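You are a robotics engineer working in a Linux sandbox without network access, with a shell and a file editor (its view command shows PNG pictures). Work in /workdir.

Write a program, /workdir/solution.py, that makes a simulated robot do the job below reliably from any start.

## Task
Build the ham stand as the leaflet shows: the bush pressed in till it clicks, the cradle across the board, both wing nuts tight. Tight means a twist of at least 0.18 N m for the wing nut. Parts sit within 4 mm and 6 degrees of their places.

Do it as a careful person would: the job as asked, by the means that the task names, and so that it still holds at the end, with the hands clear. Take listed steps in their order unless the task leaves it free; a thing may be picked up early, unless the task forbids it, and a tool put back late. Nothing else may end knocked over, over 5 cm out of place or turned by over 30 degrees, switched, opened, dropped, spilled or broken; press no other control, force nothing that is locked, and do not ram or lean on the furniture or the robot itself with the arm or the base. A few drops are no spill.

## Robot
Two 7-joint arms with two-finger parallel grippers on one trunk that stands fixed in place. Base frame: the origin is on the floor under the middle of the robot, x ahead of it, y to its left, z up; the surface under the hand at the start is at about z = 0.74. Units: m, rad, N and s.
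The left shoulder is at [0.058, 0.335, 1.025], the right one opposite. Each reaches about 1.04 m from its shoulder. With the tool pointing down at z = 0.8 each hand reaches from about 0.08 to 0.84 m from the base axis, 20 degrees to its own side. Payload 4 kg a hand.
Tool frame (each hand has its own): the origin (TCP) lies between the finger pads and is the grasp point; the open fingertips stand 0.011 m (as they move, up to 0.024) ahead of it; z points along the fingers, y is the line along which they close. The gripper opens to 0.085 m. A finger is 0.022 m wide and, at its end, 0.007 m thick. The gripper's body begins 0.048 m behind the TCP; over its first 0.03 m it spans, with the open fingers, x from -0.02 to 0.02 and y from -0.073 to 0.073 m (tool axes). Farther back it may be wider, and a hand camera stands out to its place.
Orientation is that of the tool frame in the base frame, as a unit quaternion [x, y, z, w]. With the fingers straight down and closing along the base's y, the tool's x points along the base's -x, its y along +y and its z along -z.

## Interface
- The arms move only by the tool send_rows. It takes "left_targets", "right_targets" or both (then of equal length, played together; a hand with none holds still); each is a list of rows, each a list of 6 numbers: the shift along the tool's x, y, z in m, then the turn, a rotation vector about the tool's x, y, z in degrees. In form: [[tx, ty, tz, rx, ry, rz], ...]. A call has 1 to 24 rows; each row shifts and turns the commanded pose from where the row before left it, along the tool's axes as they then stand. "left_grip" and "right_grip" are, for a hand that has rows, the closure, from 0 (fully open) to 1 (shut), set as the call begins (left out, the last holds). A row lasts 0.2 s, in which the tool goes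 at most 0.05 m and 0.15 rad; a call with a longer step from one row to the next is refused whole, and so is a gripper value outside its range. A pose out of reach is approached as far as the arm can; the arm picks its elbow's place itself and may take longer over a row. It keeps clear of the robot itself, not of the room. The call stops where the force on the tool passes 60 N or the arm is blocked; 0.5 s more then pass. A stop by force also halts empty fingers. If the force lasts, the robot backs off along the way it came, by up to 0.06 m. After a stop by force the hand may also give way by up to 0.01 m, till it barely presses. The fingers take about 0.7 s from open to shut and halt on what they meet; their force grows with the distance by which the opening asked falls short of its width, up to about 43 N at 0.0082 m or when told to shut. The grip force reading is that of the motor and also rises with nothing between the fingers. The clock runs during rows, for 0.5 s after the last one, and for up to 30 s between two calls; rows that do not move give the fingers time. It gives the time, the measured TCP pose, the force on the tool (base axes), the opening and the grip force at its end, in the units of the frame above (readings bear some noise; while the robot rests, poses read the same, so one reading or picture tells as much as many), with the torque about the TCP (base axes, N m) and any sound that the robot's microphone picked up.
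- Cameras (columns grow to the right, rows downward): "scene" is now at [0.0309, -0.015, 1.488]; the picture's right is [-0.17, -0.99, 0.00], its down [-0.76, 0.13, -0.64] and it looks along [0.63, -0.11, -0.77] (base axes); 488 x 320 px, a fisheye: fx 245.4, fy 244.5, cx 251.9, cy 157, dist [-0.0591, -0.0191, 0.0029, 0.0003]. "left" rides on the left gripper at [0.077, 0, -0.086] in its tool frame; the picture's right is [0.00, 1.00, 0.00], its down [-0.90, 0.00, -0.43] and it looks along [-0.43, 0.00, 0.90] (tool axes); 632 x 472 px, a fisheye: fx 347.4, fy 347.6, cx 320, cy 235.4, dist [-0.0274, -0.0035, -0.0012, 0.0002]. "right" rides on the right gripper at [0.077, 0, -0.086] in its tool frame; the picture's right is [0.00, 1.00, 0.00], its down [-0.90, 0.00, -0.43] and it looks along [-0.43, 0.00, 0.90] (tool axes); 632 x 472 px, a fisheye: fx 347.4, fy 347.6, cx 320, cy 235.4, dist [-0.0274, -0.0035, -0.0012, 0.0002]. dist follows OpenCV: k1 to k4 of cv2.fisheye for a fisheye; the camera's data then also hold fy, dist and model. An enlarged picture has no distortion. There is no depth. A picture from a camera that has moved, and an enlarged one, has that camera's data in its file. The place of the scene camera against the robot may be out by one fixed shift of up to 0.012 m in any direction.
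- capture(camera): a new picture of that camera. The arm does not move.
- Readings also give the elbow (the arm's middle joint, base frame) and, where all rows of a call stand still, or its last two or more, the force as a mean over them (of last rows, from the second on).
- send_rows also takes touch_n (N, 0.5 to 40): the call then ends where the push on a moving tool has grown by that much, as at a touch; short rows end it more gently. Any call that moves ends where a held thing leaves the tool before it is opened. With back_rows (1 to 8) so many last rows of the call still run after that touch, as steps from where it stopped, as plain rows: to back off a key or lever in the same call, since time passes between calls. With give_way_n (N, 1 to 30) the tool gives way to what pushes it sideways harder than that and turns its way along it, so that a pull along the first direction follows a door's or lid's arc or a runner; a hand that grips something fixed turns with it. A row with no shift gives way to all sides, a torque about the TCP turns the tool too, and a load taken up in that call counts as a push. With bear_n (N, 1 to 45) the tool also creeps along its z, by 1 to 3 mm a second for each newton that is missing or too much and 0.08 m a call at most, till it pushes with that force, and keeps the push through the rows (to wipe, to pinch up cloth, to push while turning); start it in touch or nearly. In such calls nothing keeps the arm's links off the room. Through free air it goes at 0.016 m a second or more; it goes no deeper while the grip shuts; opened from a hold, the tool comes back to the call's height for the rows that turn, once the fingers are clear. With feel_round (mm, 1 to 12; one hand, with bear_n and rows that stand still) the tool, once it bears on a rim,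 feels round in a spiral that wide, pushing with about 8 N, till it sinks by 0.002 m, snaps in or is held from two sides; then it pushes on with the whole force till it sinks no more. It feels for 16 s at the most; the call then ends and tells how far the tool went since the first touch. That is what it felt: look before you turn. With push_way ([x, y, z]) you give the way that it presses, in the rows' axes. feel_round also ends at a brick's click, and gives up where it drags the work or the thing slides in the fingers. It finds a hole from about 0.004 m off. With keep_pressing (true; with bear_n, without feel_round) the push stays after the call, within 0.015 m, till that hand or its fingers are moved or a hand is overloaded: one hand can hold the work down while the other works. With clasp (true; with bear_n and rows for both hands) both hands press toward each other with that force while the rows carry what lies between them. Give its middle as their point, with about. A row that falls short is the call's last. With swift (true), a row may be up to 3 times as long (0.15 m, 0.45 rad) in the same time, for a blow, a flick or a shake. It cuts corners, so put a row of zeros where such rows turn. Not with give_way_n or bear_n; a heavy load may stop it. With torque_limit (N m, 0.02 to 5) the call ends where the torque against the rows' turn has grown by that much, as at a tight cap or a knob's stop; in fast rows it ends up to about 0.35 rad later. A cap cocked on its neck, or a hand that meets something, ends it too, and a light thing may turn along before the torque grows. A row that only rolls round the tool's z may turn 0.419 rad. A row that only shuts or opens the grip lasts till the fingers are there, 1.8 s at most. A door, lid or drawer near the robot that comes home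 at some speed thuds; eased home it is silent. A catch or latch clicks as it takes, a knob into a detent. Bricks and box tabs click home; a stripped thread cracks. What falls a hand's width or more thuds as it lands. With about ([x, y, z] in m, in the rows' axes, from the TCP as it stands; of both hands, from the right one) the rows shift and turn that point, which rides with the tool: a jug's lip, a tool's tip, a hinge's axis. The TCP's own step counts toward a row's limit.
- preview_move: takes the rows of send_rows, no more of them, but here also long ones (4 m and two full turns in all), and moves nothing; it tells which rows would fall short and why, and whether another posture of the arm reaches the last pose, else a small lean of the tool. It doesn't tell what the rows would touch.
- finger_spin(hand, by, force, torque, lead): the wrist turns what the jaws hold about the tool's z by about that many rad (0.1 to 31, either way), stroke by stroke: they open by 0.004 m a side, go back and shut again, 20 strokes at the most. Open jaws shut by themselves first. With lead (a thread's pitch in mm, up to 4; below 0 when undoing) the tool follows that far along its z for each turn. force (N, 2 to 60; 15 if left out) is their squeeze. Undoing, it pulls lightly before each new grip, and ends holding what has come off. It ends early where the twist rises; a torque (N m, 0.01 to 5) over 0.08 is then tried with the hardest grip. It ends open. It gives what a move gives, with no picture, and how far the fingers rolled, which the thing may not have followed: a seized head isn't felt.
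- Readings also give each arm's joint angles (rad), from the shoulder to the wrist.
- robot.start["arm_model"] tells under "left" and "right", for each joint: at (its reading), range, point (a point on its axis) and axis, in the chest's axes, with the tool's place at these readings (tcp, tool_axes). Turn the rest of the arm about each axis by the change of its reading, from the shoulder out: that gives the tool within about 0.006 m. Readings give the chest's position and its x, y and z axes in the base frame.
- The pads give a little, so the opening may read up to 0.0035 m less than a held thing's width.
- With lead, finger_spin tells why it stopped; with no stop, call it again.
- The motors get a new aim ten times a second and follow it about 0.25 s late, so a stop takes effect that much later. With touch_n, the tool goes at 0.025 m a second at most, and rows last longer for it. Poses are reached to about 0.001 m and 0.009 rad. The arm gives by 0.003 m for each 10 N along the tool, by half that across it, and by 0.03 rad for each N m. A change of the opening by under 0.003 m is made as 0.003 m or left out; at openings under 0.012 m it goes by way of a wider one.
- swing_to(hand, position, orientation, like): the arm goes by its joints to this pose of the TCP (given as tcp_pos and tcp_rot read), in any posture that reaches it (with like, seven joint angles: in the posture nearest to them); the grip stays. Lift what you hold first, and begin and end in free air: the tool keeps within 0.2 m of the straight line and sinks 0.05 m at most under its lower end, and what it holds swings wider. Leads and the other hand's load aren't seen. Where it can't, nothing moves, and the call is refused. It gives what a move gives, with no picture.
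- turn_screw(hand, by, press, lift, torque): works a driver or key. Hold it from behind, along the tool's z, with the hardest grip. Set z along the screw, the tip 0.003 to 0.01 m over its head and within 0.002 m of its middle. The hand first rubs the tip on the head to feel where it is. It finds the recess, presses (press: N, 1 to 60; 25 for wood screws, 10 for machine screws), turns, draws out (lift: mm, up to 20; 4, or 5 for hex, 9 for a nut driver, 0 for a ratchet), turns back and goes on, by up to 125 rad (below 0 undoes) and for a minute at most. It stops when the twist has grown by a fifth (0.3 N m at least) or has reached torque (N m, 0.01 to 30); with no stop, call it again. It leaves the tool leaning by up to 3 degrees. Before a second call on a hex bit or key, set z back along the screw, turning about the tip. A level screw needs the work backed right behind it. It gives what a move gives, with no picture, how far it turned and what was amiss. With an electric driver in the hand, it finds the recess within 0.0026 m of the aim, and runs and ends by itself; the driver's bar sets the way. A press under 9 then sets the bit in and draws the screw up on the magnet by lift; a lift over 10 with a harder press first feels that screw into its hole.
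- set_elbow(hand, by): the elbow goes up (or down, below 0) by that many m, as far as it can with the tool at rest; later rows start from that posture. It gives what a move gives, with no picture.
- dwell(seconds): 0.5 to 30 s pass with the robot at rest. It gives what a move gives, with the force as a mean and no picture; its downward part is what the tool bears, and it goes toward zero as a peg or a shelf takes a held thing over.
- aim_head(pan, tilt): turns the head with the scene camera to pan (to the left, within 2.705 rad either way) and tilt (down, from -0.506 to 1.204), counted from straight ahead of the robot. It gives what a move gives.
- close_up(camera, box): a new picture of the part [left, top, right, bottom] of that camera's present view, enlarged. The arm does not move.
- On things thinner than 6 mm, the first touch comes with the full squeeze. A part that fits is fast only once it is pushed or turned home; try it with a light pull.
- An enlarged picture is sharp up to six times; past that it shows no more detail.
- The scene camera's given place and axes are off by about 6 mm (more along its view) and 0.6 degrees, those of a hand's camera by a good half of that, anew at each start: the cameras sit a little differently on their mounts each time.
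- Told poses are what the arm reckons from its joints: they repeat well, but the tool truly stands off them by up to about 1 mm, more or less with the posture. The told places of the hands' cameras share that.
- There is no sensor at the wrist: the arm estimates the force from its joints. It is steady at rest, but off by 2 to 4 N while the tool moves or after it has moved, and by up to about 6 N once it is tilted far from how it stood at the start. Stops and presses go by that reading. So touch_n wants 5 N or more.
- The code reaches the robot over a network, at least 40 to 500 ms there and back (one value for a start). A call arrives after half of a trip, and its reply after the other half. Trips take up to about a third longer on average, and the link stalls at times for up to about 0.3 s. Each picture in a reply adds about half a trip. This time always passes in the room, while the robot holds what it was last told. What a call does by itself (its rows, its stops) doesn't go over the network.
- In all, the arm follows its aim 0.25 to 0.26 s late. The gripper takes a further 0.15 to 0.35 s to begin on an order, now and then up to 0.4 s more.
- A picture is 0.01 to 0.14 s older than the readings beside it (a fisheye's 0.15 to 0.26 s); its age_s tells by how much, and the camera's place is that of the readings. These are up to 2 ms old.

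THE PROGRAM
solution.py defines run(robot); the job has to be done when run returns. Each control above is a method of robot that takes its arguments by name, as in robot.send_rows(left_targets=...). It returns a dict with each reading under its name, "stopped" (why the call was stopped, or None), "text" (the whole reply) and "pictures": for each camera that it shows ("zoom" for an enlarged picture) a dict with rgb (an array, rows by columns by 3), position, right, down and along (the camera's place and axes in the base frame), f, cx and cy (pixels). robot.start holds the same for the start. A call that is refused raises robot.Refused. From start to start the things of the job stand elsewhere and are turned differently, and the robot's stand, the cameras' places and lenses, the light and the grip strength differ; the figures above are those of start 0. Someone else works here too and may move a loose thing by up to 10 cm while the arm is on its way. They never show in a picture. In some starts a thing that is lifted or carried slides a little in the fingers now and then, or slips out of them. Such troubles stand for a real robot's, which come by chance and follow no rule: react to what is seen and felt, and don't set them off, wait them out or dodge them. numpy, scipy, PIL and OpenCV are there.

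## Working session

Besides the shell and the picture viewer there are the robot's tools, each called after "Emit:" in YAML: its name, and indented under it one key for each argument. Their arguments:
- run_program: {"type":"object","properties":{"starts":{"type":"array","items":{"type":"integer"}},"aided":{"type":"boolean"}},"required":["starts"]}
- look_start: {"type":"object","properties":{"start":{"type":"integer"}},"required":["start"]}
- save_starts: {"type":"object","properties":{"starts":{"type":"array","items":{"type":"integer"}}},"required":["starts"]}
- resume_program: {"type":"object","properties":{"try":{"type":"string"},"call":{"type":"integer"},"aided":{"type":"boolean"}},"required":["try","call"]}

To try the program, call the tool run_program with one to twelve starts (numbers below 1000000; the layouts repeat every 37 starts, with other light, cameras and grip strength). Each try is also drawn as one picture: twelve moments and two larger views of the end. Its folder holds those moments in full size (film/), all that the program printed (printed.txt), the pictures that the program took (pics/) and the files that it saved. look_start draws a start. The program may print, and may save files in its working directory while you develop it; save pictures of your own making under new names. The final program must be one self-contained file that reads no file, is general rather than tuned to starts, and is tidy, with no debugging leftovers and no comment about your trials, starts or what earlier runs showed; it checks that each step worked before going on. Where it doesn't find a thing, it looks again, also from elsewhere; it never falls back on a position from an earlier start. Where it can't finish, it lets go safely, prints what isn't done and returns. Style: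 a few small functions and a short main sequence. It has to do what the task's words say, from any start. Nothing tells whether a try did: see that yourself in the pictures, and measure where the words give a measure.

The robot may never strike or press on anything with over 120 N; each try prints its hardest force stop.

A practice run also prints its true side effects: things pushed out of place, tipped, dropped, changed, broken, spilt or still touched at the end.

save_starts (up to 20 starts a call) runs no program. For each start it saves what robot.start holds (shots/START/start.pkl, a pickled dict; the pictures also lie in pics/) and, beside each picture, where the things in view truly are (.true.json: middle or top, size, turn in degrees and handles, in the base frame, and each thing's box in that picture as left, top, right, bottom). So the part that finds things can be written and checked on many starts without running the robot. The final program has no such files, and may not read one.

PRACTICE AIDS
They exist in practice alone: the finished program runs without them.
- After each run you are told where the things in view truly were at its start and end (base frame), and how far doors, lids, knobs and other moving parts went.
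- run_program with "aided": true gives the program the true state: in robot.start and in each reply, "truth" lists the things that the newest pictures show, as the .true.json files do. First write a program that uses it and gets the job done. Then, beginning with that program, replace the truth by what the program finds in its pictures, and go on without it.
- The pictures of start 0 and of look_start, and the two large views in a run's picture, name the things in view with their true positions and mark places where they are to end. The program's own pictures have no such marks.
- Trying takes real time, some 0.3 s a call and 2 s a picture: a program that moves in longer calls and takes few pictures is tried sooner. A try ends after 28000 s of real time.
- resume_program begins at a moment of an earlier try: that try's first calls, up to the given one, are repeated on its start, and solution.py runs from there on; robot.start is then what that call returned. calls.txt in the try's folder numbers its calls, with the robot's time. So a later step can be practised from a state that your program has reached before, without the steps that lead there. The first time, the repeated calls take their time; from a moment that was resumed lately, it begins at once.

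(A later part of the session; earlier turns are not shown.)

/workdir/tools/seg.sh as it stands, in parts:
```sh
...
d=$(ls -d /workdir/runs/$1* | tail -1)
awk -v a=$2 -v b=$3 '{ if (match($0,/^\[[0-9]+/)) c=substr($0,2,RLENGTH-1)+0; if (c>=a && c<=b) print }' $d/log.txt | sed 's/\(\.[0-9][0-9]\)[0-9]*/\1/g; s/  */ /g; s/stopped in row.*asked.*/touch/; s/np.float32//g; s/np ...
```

View /workdir/view/a.png

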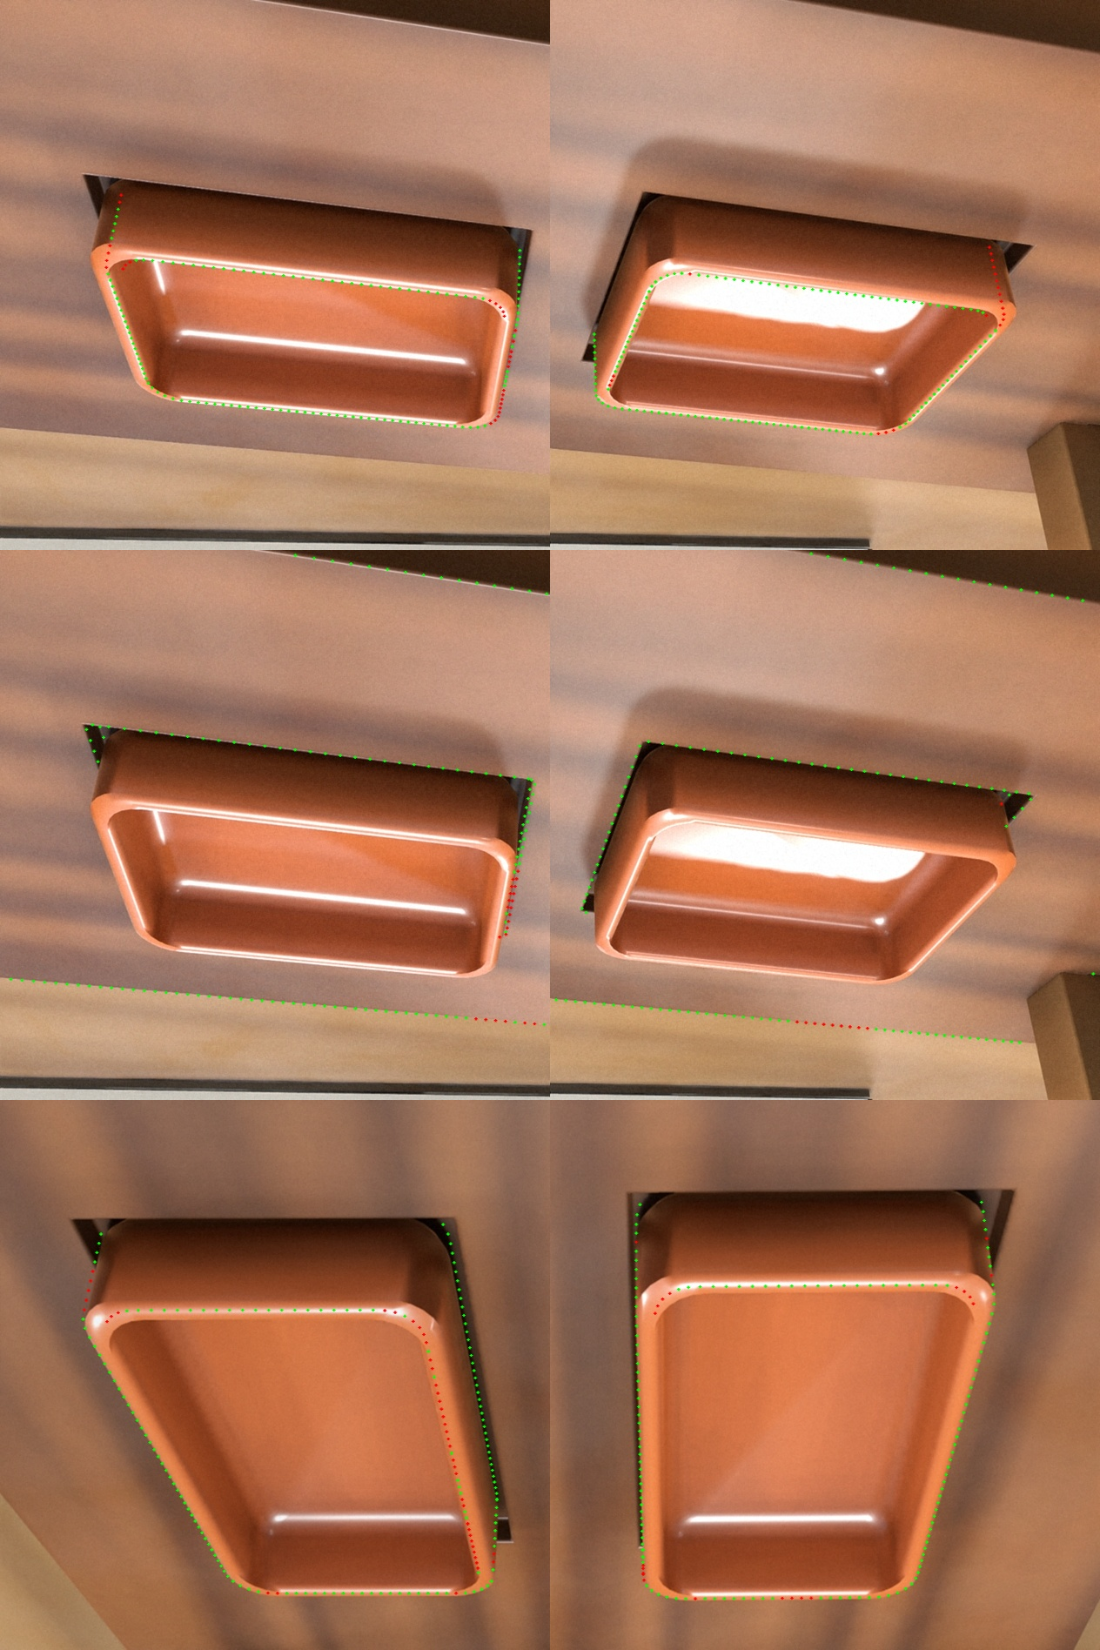

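```bash
cd /workdir && for k in dish bush cradle upright brace saddle sleeve bar "wing nut"; do echo "== $k"; grep -h "seated $k match" runs/03[3-9]*/log.txt | sed 's/.*match //; s/ at .*//; s/  */ /g; s/\[ /[/g; s/ \]/]/g' | awk '{printf "%s | ", $0} END{print ""}' | cut -c1-1500; done
```

```text
== dish
0.94 moved [-0.42 1.99 2.02] [-0.38 0.57 -0.19] | 0.87 moved [0.61 0.24 1.76] [0.66 0.29 0.22] | 0.94 moved [0.7 2.43 1.85] [0.64 -0.7 -0.09] | 0.87 moved [1.01 1.22 0.8] [1.07 0.75 -0.03] | 0.90 moved [0.23 0.45 1.71] [0.57 -0.92 -0.09] | 0.89 moved [0.87 0.95 1.64] [0.27 0.64 0.48] | 0.93 moved [-0.03 1.05 1.63] [0.11 0.57 0.02] | 0.93 moved [-0.22 0.64 1.67] [0.03 0.79 -0.52] | 0.90 moved [0.29 0.15 1.74] [0.18 0.97 -0.29] | 0.83 moved [0.57 1.01 1.76] [0.24 -0.23 -0.29] | 0.85 moved [0.82 -1.14 1.31] [-0.02 0.91 -0.31] | 0.97 moved [0.16 -0.4 1.65] [0.11 0.58 -0.11] | 0.79 moved [-0.12 -1.21 2.4] [-1.13 0.79 -0.54] | 
== bush
0.96 moved [0.2 0.25 1.62] [-0.28 -0.09 -0.11] | 0.98 moved [0.21 0.23 1.66] [-0.11 0.05 -0.4] | 0.95 moved [0.01 1.08 2.2] [0.05 -0.05 -0.2] | 0.97 moved [0.25 0.57 1.51] [-0.51 0.16 -0.47] | 0.98 moved [-0.07 -0.4 1.23] [-0.71 0.13 0.04] | 0.97 moved [0.32 0.42 1.82] [-0.24 0.06 -0.3] | 0.78 moved [-0.24 0.12 1.09] [-0.61 -0.09 -0.39] | 0.97 moved [0.4 0.44 1.78] [-0.32 0.09 0.28] | 0.97 moved [0.15 0.18 1.64] [-0.4 -0.13 -0.13] | 0.98 moved [0.21 0.38 1.79] [-0.32 -0.2 -0.4] | 0.97 moved [0.38 0.13 1.6] [-0.43 -0.02 0.05] | 0.97 moved [0.69 0.46 2.03] [-0.01 0.15 0.09] | 
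== cradle
0.90 moved [-0.17 0.37 -0.7] [1.32 0.22 -0.45] | 0.79 moved [-0.09 0.94 -0.03] [1.08 0.4 -0.71] | 0.80 moved [0.07 0.01 -0.7] [0.93 -0.59 0.66] | 0.81 moved [0.28 0.63 -0.18] [0.71 0.05 0.43] | 0.84 moved [0.27 0.82 -0.8] [1.12 -0.06 0.21] | 0.83 moved [-0.37 1.43 0.01] [1.52 0.39 -0.33] | 0.88 moved [-0.33 1.13 -0.41] [1.19 0.29 -0.68] | 0.91 moved [0.57 -0.44 -0.87] [0.93 -0.07 0.37] | 0.89 moved [0.07 0.77 -0.41] [1.13 0.25 0.24] | 0.85 moved [0.12 0.84 -0.46] [0.77 -0.18 0.21] | 0.74 moved [-0.86 0.89 0.17] [0.28 0.59 -0.52] | 0.84 moved [0.41 0.51 -0.73] [0.78 -0.05 0.21] | 
== upright
0.79 moved [0.79 0.36 -0.52] [-0.35 0.36 -0.16] | 0.84 moved [0.42 0.34 -0.21] [0.04 -0. 0.29] | 0.90 moved [0.19 -0.48 0.41] [0.26 -0.18 0.18] | 0.84 moved [0.41 0.26 -0.04] [-0.11 -0.06 0.3] | 0.81 moved [0.9 0.01 0.39] [-0.1 0.18 -0.09] | 0.91 moved [-0.07 0.18 -0.36] [-0.15 -0.18 -0.11] | 0.85 moved [0.34 -0.1 0.26] [0.13 0.01 0.08] | 0.92 moved [0.64 0.58 -0.36] [-0.37 0.1 0.19] | 0.81 moved [0.17 0.4 0.33] [-0.02 -0.15 0.06] | 0.92 moved [-0.07 -0.23 -0.33] [-0.16 -0.1 0.15] | 0.78 moved [0.08 0.78 0.82] [0.39 -0.2 0.24] | 0.80 moved [-0.45 -0.2 0.01] [-0.02 -0.23 0.03] | 0.79 moved [0.65 -0.39 0.55] [0.11 0.08 0.06] | 0.86 moved [0.78 0.65 -0.11] [-0.36 0.13 -0.51] | 0.80 moved [-0.01 -0.71 0.38] [0.48 -0.05 0.25] | 0.81 moved [0.44 -0.33 -0.16] [0.18 -0.08 0.27] | 0.83 moved [0.38 -0.33 0.61] [0.5 0.09 -0.1] | 0.88 moved [0.25 0.51 -0.72] [0.04 0.06 0.29] | 0.92 moved [0.32 0.28 0.04] [-0.14 -0.21 -0.03] | 0.83 moved [0.43 -0.65 0.86] [-0.03 -0.14 0.34] | 0.83 moved [0.12 -0.82 -0.08] [0.46 0.07 0.03] | 0.88 moved [-0. 0.99 0.79] [-0.17 0.05 0.37] | 0.76 moved [0.08 0.42 -0.17] [-0.2 0.07 -0.08] | 0.84 moved [0.26 0.64 -0.19] [-0.13 -0.08 0.23] | 
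== brace
0.91 moved [1.06 3.22 -4.26] [0.09 -0.58 -1.12] | 0.87 moved [0.34 1.43 -2.44] [1.1 -0.36 -0.08] | 0.85 moved [0.8 0.61 -1.97] [0.67 0.41 0.71] | 0.98 moved [-0.4 0.06 -0.51] [0.75 0.28 0.34] | 0.92 moved [0.13 -2.67 2.96] [1.7 0.21 -0.13] | 0.96 moved [0.17 -0.21 -0.33] [0.67 -0.18 -0.33] | 0.98 moved [0.54 -0.83 0.93] [1.03 -0.59 -0.55] | 0.97 moved [-0.13 0.36 -0.88] [0.34 -0.28 -0.44] | 0.99 moved [0.61 -1.62 1.21] [0.87 -0.36 -0.95] | 0.91 moved [0.8 0.13 -0.82] [0.96 0.15 -0.05] | 0.95 moved [0.47 -1.47 1.66] [1.19 -0.42 -0.73] | 0.98 moved [0.41 0.43 -0.7] [-0.17 0.61 0.31] | 
== saddle
0.90 moved [-0.61 0.32 -0.86] [0.2 -0.04 -0.22] | 0.91 moved [0.62 0.19 -0.17] [0.05 -0.01 0.01] | 0.90 moved [-0.77 -0.73 -0.54] [0.2 -0.21 -0.06] | 0.92 moved [0.24 0.22 -0.55] [0.2 -0.14 -0.31] | 0.91 moved [-0.06 0.44 -0.48] [-0.07 -0.12 -0.02] | 0.97 moved [-0.09 -0.16 -0.62] [0.05 -0.08 0.04] | 0.83 moved [-0.53 0.97 0.06] [-0.84 0.01 -0.16] | 0.89 moved [0.71 -0.54 -0.2] [0.19 -0.15 -0.26] | 0.92 moved [-0.18 -0.09 -0.75] [-0.01 -0.37 0.51] | 0.86 moved [0.58 0.1 -1.36] [0.39 -0.05 -0.03] | 0.87 moved [0.94 -0.73 -0.92] [-0.31 0.05 0.1] | 0.91 moved [0.51 0.24 -0.81] [0.41 -0.52 -0.48] | 
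== sleeve
0.89 moved [0.34 0.72 0.34] [-0.06 -0.05 -0.25] | 0.85 moved [0.02 -0.8 0.46] [-0.04 0.13 -0.14] | 0.91 moved [0.96 1.04 -0.12] [-0.01 -0.14 -0.23] | 0.89 moved [-0.28 -0.31 0.64] [0.03 -0.05 0.28] | 0.91 moved [0.99 -0.09 0.08] [0.06 -0.15 -0.05] | 0.85 moved [-0.02 0.77 -0.44] [-0.09 0.01 0.44] | 0.88 moved [0.25 -0.39 -0.52] [0.05 -0.15 0.16] | 0.86 moved [0.56 0.33 -0.14] [-0.18 -0.21 -0.21] | 0.85 moved [0.06 -1.05 0.8] [-0.09 -0.04 -0.42] | 0.88 moved [0.27 0.32 0.04] [0.09 -0.24 0.09] | 0.86 moved [0.14 0.42 -0.47] [0.31 -0.11 -0.12] | 0.90 moved [-0.39 0.11 0.02] [0.06 -0.07 0.29] | 0.88 moved [0.26 1.23 -0.37] [-0.06 -0.17 0.19] | 0.85 moved [0.12 0.12 -0.16] [0.08 0.08 -0.] | 0.87 moved [-0.18 -0.77 -0.12] [-0.32 -0.18 0.04] | 0.84 moved [0.15 -0.44 0.67] [-0.25 0.01 -0.04] | 0.93 moved [0.58 -0.65 -0.17] [-0.13 0.22 -0.12] | 0.91 moved [-0.57 -0.1 0.02] [-0.12 0.01 -0.47] | 0.86 moved [0.21 0.88 -0.1] [0.11 -0.17 -0.04] | 0.80 moved [0.47 0.07 -0.19] [0.08 -0.12 0.09] | 0.85 moved [0.1 0.07 -0.03] [-0.02 -0.24 -0.12] | 0.84 moved [-0.32 0.36 0.1] [-0.14 -0.07 0.28] | 0.89 moved [0.91 -0.07 0.3] [-0.01 -0.11 -0.18] | 0.85 moved [0.38 0.22 0.31] [0.02 -0.22 -0.25] | 
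== bar
0.96 moved [0.16 -0.08 0.06] [-0.31 -0.1 -0.4] | 0.98 moved [0.38 0.1 0.13] [-0.11 -0.34 -0.26] | 0.96 moved [-0.08 0.43 -0.75] [0.07 -0.13 -0.23] | 0.96 moved [-0.29 -0.73 -0.02] [0.06 -0.01 0.] | 0.98 moved [0.57 0.19 -0.61] [0.28 0.32 -0.44] | 0.97 moved [-0.01 0.98 0.03] [0.56 0.19 -0.2] | 0.94 moved [-0.16 -0. -0.67] [0.35 0.16 -0.11] | 0.96 moved [0.37 0.47 -0.79] [-0.08 -0.12 -0.4] | 0.93 moved [-0.43 0.68 -0.31] [0.5 0.13 0.13] | 0.93 moved [-0.13 0.59 0.01] [1.98 -0.08 -0.33] | 0.95 moved [-0.5 -0.09 -0.31] [0.18 0.13 -0.31] | 0.91 moved [0.08 -0.42 0.01] [0.3 -0.3 -0.26] | 
== wing nut
0.97 moved [-0.57 -0.2 -0.3] [0.37 0.25 -0.35] | 0.95 moved [0.19 0.12 0.19] [0.12 -0.01 -0.6] | 0.91 moved [-0.18 0.96 -0.12] [0.14 -0.26 -0.3] | 0.96 moved [-0.16 -0.05 -0.13] [-0.03 -0.14 0.28] | 0.95 moved [-0.02 0.44 0.37] [0.45 0.41 -0.87] | 0.95 moved [0.05 0.29 0.4] [0.4 0.52 -0.82] | 0.97 moved [0.05 0.22 0.5] [0.57 0.25 0.23] | 0.97 moved [0.02 0.05 0.33] [0.65 -0.29 0.31] | 0.94 moved [-0.35 -0.03 0.13] [0.44 0.03 0.4] | 0.97 moved [-0.11 0.44 0.42] [0.36 -0.14 0.24] | 0.95 moved [0.46 -1.23 -0.3] [0.45 0.05 -0.85] | 0.96 moved [-0.56 -0.08 0.11] [0.34 0.07 -0.33] | 0.94 moved [0.23 0.41 0.48] [-0.09 -0.06 0.03] | 0.92 moved [-0.59 0.68 -0.35] [-1.13 -0.23 -0.08] | 0.93 moved [0.07 0.58 0.72] [0.31 0. -0.49] | 0.97 moved [0.06 0.29 0.43] [0.57 0.15 -0.32] | 0.93 moved [0.11 0.66 -0.3] [-0.49 -0.03 1.46] | 0.95 moved [-0.11 -0.3 0.66] [0.33 -0.01 2.39] | 0.96 moved [-0.14 1.01 0.89] [0.2 0.05 -0.57] | 0.96 moved [0.12 0.17 0.67] [0.47 0.28 0.41] | 0.96 moved [0.22 0.2 0.45] [-0.15 -0.03 -0.39] | 0.90 moved [-0.03 0.06 0.72] [-0.03 0.1 0.36] | 
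```

```bash
cd /workdir && for d in runs/03[0-9]*; do [ -f $d/log.txt ] && awk '/STATE/{k=$4} /peck|down /{ if(k=="dish") print }' $d/log.txt | sed 's/  */ /g; s/stopped in row.*/touch/' | cut -c1-150; done; grep -h "TROUBLE" runs/03[3-9]*/log.txt | sed 's/.*TROUBLE//' | sort | uniq -c | sort -rn
```

```text
[132 254s] peck [0. 0. 0.] [0.26 0.19 1.51 0.05 0.34 0.36] [ 0. -2.3 3.4] None
[133 256s] down [ 1.23 0.29 1.62 0.21 -0.12 0.13] [-0.8 -1.3 8.6] None
[175 331s] peck [0. 0. 0.] [ 0.27 -0.01 2.7 -0.19 0.07 -0.05] [-0.6 0.4 2. ] touch
[176 332s] down [0.41 0.14 2.19 0.3 0.39 0.11] [-2.5 -1.4 8. ] None
[139 226s] peck [0. 0. 0.] [-0.17 -0.16 1.32 -0.12 -0.04 0.16] [-0.4 -2.1 1.8] None
[140 227s] down [-0.79 -0.64 1.13 -0.45 -0.18 0.28] [-1.8 -4.2 8.1] None
[273 431s] peck [0. 0. 0.] [ 0.79 -0.43 1.9 0.3 -0.04 0.01] [-0.3 -0.8 3.7] None
[274 432s] down [ 1.11 -0.15 1.8 0.47 0.12 0.17] [-1.1 -1.5 8.6] None
[137 254s] peck [0. 0. 0.] [ 0.08 -1.11 2.03 -0.31 0.18 -0.31] [ 1.1 -0.5 2.4] None
[138 255s] down [-0.1 -1.25 1.56 -0.74 -0.02 -0.09] [-1. -2. 7.9] None
[124 262s] peck [0. 0. 0.] [-0.01 -0.53 2.36 -0.66 0.04 0.06] [ 0.7 -0.6 3.6] None
[125 264s] down [-0.71 -0.91 2.06 -0.83 0.04 0.06] [ 0.3 -0.4 8.9] None
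[371 652s] peck [0. 0. 0.] [ 1.23 0.07 6.71 -0.11 0.08 -0.24] [ 1.6 -1.3 1.7] touch
[376 658s] peck [0. 0. 0.] [ 0.74 1.13 5.98 0.64 -0.21 0.03] [ 1.7 -2.1 0.4] touch
[379 662s] peck [0. 0. 0.] [-0.14 0.4 6.34 0.15 -0.06 0.15] [ 0.2 -1.5 1.8] touch
[382 665s] peck [ 0.15 -0.6 0. ] [ 0.74 -0.38 1.3 -0.2 -0.13 -0.44] [-0.1 -2.1 4.5] None
[383 666s] down [ 0.88 -0.3 1.02 -0.03 -0.63 -0.36] [-1.2 -4. 9.5] None
[128 227s] peck [0. 0. 0.] [-0.01 0.26 1.27 -0.04 0.28 -0.16] [0.5 1.5 3. ] None
[129 228s] down [0.75 0.78 0.87 0.2 0.36 0.01] [-1. 0.5 8.4] None
[138 249s] peck [0. 0. 0.] [-0.59 -0.54 2.24 0.03 0.04 0.06] [ 0.3 -0.4 0.5] touch
[139 250s] down [ 0.35 -0.1 2.04 0.43 -0.2 0.06] [-0.7 -1.6 5.8] None
[138 265s] peck [0. 0. 0.] [0.66 0.71 1.33 0.41 0.08 0.29] [ 0. -1.1 3.6] None
[139 266s] down [1.06 0.6 1.25 0.56 0.11 0.05] [-0.1 -0.4 7.9] None
[135 285s] peck [0. 0. 0.] [ 0.37 -0.37 4.17 -0.33 -0.07 0.35] [1.2 1.5 0. ] touch
[140 292s] peck [-0.45 0.3 0. ] [ 0.06 0.19 3.99 -0.07 -0. -0.22] [1.5 1. 3.7] None
[144 298s] peck [-0.75 -0.45 0. ] [-0.59 -0.07 4. 0.16 -0.08 -0.24] [1.6 2.3 0.4] touch
[148 304s] peck [0.9 0.75 0. ] [ 1.56 0.9 4.1 0.11 -0.02 -0.14] [-0.3 1. 2.7] None
[164 326s] peck [0. 0. 0.] [-0.11 0.43 0.74 0.05 0.15 0. ] [ 1.1 0.5 -1.6] None
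[165 328s] down [0.04 0.48 0.54 0.12 0.22 0.02] [ 0. -0.3 2.4] None
[135 243s] peck [0. 0. 0.] [ 0.62 0.24 1.45 -0.02 0.04 -0.21] [ 0. -2.1 3.6] None
[136 244s] down [ 0.77 0.26 1.08 0.39 -0.05 -0.14] [-0.2 -3.2 8. ] None
[138 267s] peck [0. 0. 0.] [ 0.19 0.35 1.63 0.54 -0.27 -0.23] [-1.2 -0.2 3.6] None
[139 268s] down [ 0.89 0.35 1.53 0.54 -0.27 -0.23] [-1.3 -1.2 10. ] None
[155 322s] peck [0. 0. 0.] [-0.58 -0.84 1.36 -0.51 -0.12 -0.2 ] [-1.5 -2.3 3.8] None
[156 323s] down [-0.82 -0.88 1.36 -0.59 -0.04 -0.2 ] [ 1.6 -2.6 9. ] None
[141 287s] peck [0. 0. 0.] [-0.03 -0.24 1.03 0.14 0.2 -0.18] [-0.6 -1.8 3.8] None
[142 289s] down [ 0.88 -0.33 1.13 0.14 0.36 -0.18] [ 0.7 -1.6 7.7] None
[152 375s] peck [0. 0. 0.] [-0.66 -0.68 1.87 -0.34 0.05 0.06] [1.6 0.7 2.2] None
[153 376s] down [-1.19 -0.53 1.72 -0.24 -0.01 0.16] [ 0.4 -0.9 9.5] None
[1054 2548s] peck [0. 0. 0.] [ 0.15 -0.44 2.71 0.03 -0.08 -0.16] [-1.4 0.1 2.1] touch
[1055 2549s] down [ 0.32 -0.46 2.2 -0.37 0.17 -0.25] [-3. 0.1 8.3] None
     34  no hand gets at the wing nut
      3  the upright slipped
      3  the fingers missed the wing nut
      2  the sleeve slipped
      2  the fingers missed the upright
      2  the brace slipped
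      1  the wing nut is not in the fingers as it was
      1  the saddle slipped
      1  the right arm was held up
      1  the right arm finds no free way
      1  the left arm was held up
      1  the fingers missed the dish
      1  the fingers missed the bush
      1  the dish slipped
      1  the cradle is not where it was
      1  the bush slipped
      1  the brace is not in its seat
      1  once: the left arm was held up
      1  no hand gets at the dish
```

```bash
cd /workdir && for d in runs/038_start1[01] runs/039*; do echo $d; grep " stroke " $d/log.txt | sed 's/  */ /g; s/send_rows stopped in row \([0-9]*\).*torque[^-0-9]*\([-0-9.]*\).*pose */T r\1 \2 /; s/\(\.[0-9][0-9]\)[0-9]*/\1/g' | cut -c1-140 | grep -n "" | grep -v None; done; grep " stroke " runs/039_start15/log.txt | tail -16 | cut -c1-330
```

```text
runs/038_start10
13:[774 1601s] stroke -88.38 36.12 stopped in row 13 (left hand): the torque grew by the amount asked; the commanded pose is now the measured o
14:[782 1612s] stroke 2.24 50.73 stopped in row 7 (left hand): the torque grew by the amount asked; the commanded pose is now the measured one 
27:[921 1939s] stroke -85.51 40.06 stopped in row 13 (left hand): the torque grew by the amount asked; the commanded pose is now the measured o
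28:[929 1950s] stroke 5.28 46.47 stopped in row 6 (left hand): the torque grew by the amount asked; the commanded pose is now the measured one 
runs/038_start11
13:[704 1296s] stroke -90.37 74.45 stopped in row 18 (left hand): the torque grew by the amount asked; the commanded pose is now the measured o
15:[718 1314s] stroke 49.56 91.15 stopped in row 6 (left hand): the torque grew by the amount asked; the commanded pose is now the measured one
16:[726 1326s] stroke -118.53 -75.30 stopped in row 6 (left hand): the torque grew by the amount asked; the commanded pose is now the measured 
28:[940 1810s] stroke -93.75 121.33 stopped in row 21 (left hand): the torque grew by the amount asked; the commanded pose is now the measured 
29:[948 1822s] stroke -96.30 -35.88 stopped in row 7 (left hand): the torque grew by the amount asked; the commanded pose is now the measured o
runs/039_start13
13:[872 1916s] stroke -92.59 15.54 stopped in row 12 (left hand): the torque grew by the amount asked; the commanded pose is now the measured o
14:[880 1927s] stroke -18.54 22.67 stopped in row 6 (left hand): the torque grew by the amount asked; the commanded pose is now the measured on
27:[1012 2228s] stroke -91.48 28.67 stopped in row 13 (left hand): the torque grew by the amount asked; the commanded pose is now the measured 
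28:[1020 2239s] stroke -6.20 35.60 stopped in row 6 (left hand): the torque grew by the amount asked; the commanded pose is now the measured on
runs/039_start14
7:[655 1279s] stroke -91.52 -77.61 stopped in row 3 (left hand): the torque grew by the amount asked; the commanded pose is now the measured o
14:[699 1382s] stroke -91.01 72.18 stopped in row 18 (left hand): the torque grew by the amount asked; the commanded pose is now the measured o
15:[707 1393s] stroke 43.35 85.04 stopped in row 6 (left hand): the torque grew by the amount asked; the commanded pose is now the measured one
28:[871 1794s] stroke -93.42 14.82 stopped in row 12 (left hand): the torque grew by the amount asked; the commanded pose is now the measured o
29:[879 1804s] stroke -15.32 27.34 stopped in row 6 (left hand): the torque grew by the amount asked; the commanded pose is now the measured on
runs/039_start15
13:[800 1933s] stroke -91.08 84.80 stopped in row 19 (left hand): the torque grew by the amount asked; the commanded pose is now the measured o
14:[808 1946s] stroke 57.65 94.66 stopped in row 5 (left hand): the torque grew by the amount asked; the commanded pose is now the measured one
16:[912 2213s] stroke -88.11 -26.78 stopped in row 8 (left hand): the torque grew by the amount asked; the commanded pose is now the measured o
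19:[932 2262s] stroke -93.16 52.26 stopped in row 16 (left hand): the torque grew by the amount asked; the commanded pose is now the measured o
29:[994 2429s] stroke -88.70 108.77 stopped in row 21 (left hand): the torque grew by the amount asked; the commanded pose is now the measured 
30:[1002 2445s] stroke -102.93 -58.42 stopped in row 6 (left hand): the torque grew by the amount asked; the commanded pose is now the measured
[906 2199s] stroke 49.69 121.84 None -0.23 21.60 [ 0.  -0.1  0.2]
[912 2213s] stroke -88.11 -26.78 stopped in row 8 (left hand): the torque grew by the amount asked; the commanded pose is now the measured one -0.20 21.20 [-0.8  0.   0.4]
[920 2228s] stroke -56.41 121.95 None -0.37 21.60 [-0.1 -0.1 -0.3]
[926 2245s] stroke -89.62 122.20 None -0.18 21.60 [-1.5 -0.6 -0.9]
[932 2262s] stroke -93.16 52.26 stopped in row 16 (left hand): the torque grew by the amount asked; the commanded pose is now the measured one -0.29 21.20 [-1.  -0.9  0. ]
[940 2275s] stroke 23.45 121.84 None -0.38 21.60 [-0.1  0.5 -1. ]
[946 2293s] stroke -89.66 122.47 None -0.07 21.60 [-1.1 -1.7  0.7]
[952 2310s] stroke -91.30 122.31 None -0.25 21.60 [-0.8 -0.3 -0.9]
[958 2329s] stroke -93.13 122.21 None -0.03 21.60 [-0.8 -0.3 -0.4]
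[964 2345s] stroke -93.01 122.20 None -0.13 21.60 [-0.9 -0.8  0.1]
[970 2363s] stroke -91.26 122.56 None -0.17 21.60 [-0.6 -0.6 -0.5]
[976 2379s] stroke -90.00 122.46 None -0.27 21.60 [-1.  -0.1 -1.4]
[982 2396s] stroke -91.42 122.30 None -0.14 21.60 [-1.1 -1.  -0.4]
[988 2412s] stroke -90.12 122.46 None -0.24 21.60 [ 0.1 -1.   0. ]
[994 2429s] stroke -88.70 108.77 stopped in row 21 (left hand): the torque grew by the amount asked; the commanded pose is now the measured one -0.35 18.40 [-0.3 -0.4  1. ]
[1002 2445s] stroke -102.93 -58.42 stopped in row 6 (left hand): the torque grew by the amount asked; the commanded pose is now the measured one -0.21 18.40 [-1.4  1.5  0.3]
```

```bash
cd /workdir; for d in runs/038_start1[01] runs/039*; do echo $d; grep -A2 " stroke .*stopped in" $d/log.txt | grep "stroke\| nut " | sed 's/  */ /g; s/stopped in row \([0-9]*\).*measured one/T\1/; s/\(\.[0-9][0-9]\)[0-9]*/\1/g; s/wing nut match//' | cut -c1-110; done | head -90; grep -h "SOUND" runs/03*/log.txt | sed 's/.*SOUND//' | sort | uniq -c
```

```text
runs/038_start10
[774 1601s] stroke -88.38 36.12 T13 -0.29 19.50 [-0.9 -1.6 0.2]
[779 1606s] v188 nut  0.96 moved [-0.14 -0.68 -0.24] [-0.01 -0.02 -8.54] at [769.6 155.9 972.3]
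[782 1612s] stroke 2.24 50.73 T7 0.13 18.30 [-0.9 -1. -0.9]
[791 1622s] v189 nut  0.93 moved [ 0.16 0.17 -0.75] [ -0.05 -0.01 -11.62] at [769.8 156.1 971.6]
[921 1939s] stroke -85.51 40.06 T13 -0.24 20.10 [-0.9 -2.3 -0.6]
[926 1944s] v220 nut  0.91 moved [-1.46 -0.49 -0.06] [-0.01 -0.03 -8.11] at [680. 156.1 972.2]
[929 1950s] stroke 5.28 46.47 T6 0.04 18.30 [ 1.2 -2.2 0.2]
[938 1959s] v221 nut  0.93 moved [-0.01 0.24 -0.35] [-0.05 -0. -9.85] at [680. 156.4 971.8]
runs/038_start11
[704 1296s] stroke -90.37 74.45 T18 -0.17 15.50 [ 1.5 1. -0.9]
[709 1300s] v172 nut  0.90 moved [ 0.05 -0.14 -0.43] [ -0.01 -0.03 -17.94] at [719.7 205.1 972.1]
[718 1314s] stroke 49.56 91.15 T6 -0.19 21.70 [1. 2.1 0.3]
[723 1318s] v174 nut  0.93 moved [-0.67 0.5 -0.13] [ -0.07 -0.01 -11.97] at [719.7 205.3 971.9]
[726 1326s] stroke -118.53 -75.30 T6 0.12 18.90 [-0.2 1.9 0.6]
[735 1334s] v175 nut  0.94 moved [ 0.23 -1.3 -0.16] [0.05 0.02 0.46] at [719.9 204. 971.8]
[940 1810s] stroke -93.75 121.33 T21 -0.05 21.70 [-0.4 -2. -0.1]
[945 1814s] v233 nut  0.93 moved [-0.45 -0.58 -0.55] [-0.03 0.02 -5.37] at [631. 204.7 972.8]
[948 1822s] stroke -96.30 -35.88 T7 -0.20 21.10 [ 1.3 -1.1 0.4]
[957 1829s] v234 nut  0.90 moved [-0.76 -0.43 -0.47] [ 0.17 -0.08 -5.92] at [630.2 204.3 972.3]
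runs/039_start13
[872 1916s] stroke -92.59 15.54 T12 -0.00 20.80 [2.4 0.3 0.4]
[877 1921s] v194 nut  0.90 moved [-1.03 -0.18 -0.04] [ 0.05 -0.03 -8.95] at [669.4 205.5 972.3]
[880 1927s] stroke -18.54 22.67 T6 -0.45 20.00 [ 0.5 -0.6 1. ]
[889 1936s] v195 nut  0.92 moved [-0.14 0.22 0.04] [ 0.08 -0.09 -14.26] at [669.2 205.7 972.4]
[1012 2228s] stroke -91.48 28.67 T13 -0.03 20.40 [ 0.6 -0.3 0.7]
[1017 2233s] v215 nut  0.93 moved [-1.64 0.03 0.08] [-0.03 -0.04 -8.14] at [579.8 205.8 972.4]
[1020 2239s] stroke -6.20 35.60 T6 -0.02 18.80 [ 0.3 -0.2 1. ]
[1029 2250s] v216 nut  0.95 moved [ 0.12 0.13 -0.23] [-0.04 -0.05 -8.98] at [580. 205.9 972.2]
runs/039_start14
[655 1279s] stroke -91.52 -77.61 T3 -0.27 20.70 [-0.9 -1.8 0. ]
[660 1284s] v142 nut  0.93 moved [-0.4 -0.93 0.11] [ 0.03 -0.04 0.56] at [669.5 104. 975.6]
[663 1294s] stroke -92.07 122.15 None -0.03 21.30 [ 1.1 -1.6 2.3]
[699 1382s] stroke -91.01 72.18 T18 -0.11 18.10 [-1.3 -2.5 1. ]
[704 1387s] v149 nut  0.91 moved [-0.61 -0.04 -0.26] [ -0.05 0.01 -14.01] at [669.5 104.9 972.4]
[707 1393s] stroke 43.35 85.04 T6 -0.59 21.30 [-0.4 -0.7 -0.3]
[716 1402s] v150 nut  0.95 moved [ 0.27 -0.05 -0.26] [ -0.11 0.03 -10.01] at [669.8 104.8 972.1]
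[871 1794s] stroke -93.42 14.82 T12 -0.18 18.10 [ 0.5 -1.4 0.6]
[876 1799s] v188 nut  0.93 moved [-1.44 -0.63 -0.02] [ -0.04 -0.05 -12.86] at [580.1 104.5 972.5]
[879 1804s] stroke -15.32 27.34 T6 -0.70 19.20 [ 0.8 -1.5 0.6]
[888 1813s] v189 nut  0.95 moved [-0.15 -0.14 -0.49] [ -0.03 -0.04 -13.42] at [580. 104.4 972.1]
runs/039_start15
[800 1933s] stroke -91.08 84.80 T19 -0.17 17.60 [-1.3 -1. 0.2]
[805 1939s] v211 nut  0.94 moved [-0.66 0.15 -0.43] [ -0.04 -0.02 -15.42] at [769.8 255.4 971.9]
[808 1946s] stroke 57.65 94.66 T5 -0.46 19.10 [-2.2 -0.8 0.6]
[817 1957s] v212 nut  0.95 moved [ 0.09 -0.05 -0.04] [-0.08 -0. -0.61] at [769.9 255.3 971.9]
[912 2213s] stroke -88.11 -26.78 T8 -0.20 21.20 [-0.8 0. 0.4]
[917 2219s] v239 nut  0.92 moved [-1.23 -0.82 0.26] [ 0.02 -0.06 -13.4 ] at [679.7 254.4 977.6]
[920 2228s] stroke -56.41 121.95 None -0.37 21.60 [-0.1 -0.1 -0.3]
[932 2262s] stroke -93.16 52.26 T16 -0.29 21.20 [-1. -0.9 0. ]
[937 2268s] v242 nut  0.90 moved [-0.53 -0.09 0.14] [ -0.02 0.01 -14.16] at [680.5 254.8 977. ]
[940 2275s] stroke 23.45 121.84 None -0.38 21.60 [-0.1 0.5 -1. ]
[994 2429s] stroke -88.70 108.77 T21 -0.35 18.40 [-0.3 -0.4 1. ]
[999 2435s] v252 nut  0.91 moved [-0.68 -0.29 -0.37] [ -0.05 -0.03 -11.28] at [680.4 254.9 971.9]
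[1002 2445s] stroke -102.93 -58.42 T6 -0.21 18.40 [-1.4 1.5 0.3]
[1011 2456s] v253 nut  0.93 moved [-0.54 -1.4 -0.81] [ 0.05 0.02 -11.39] at [679.8 253.5 971.1]
      1  ['heard: pop']
     17  ['heard: snap']
      1  ['heard: thud']
```

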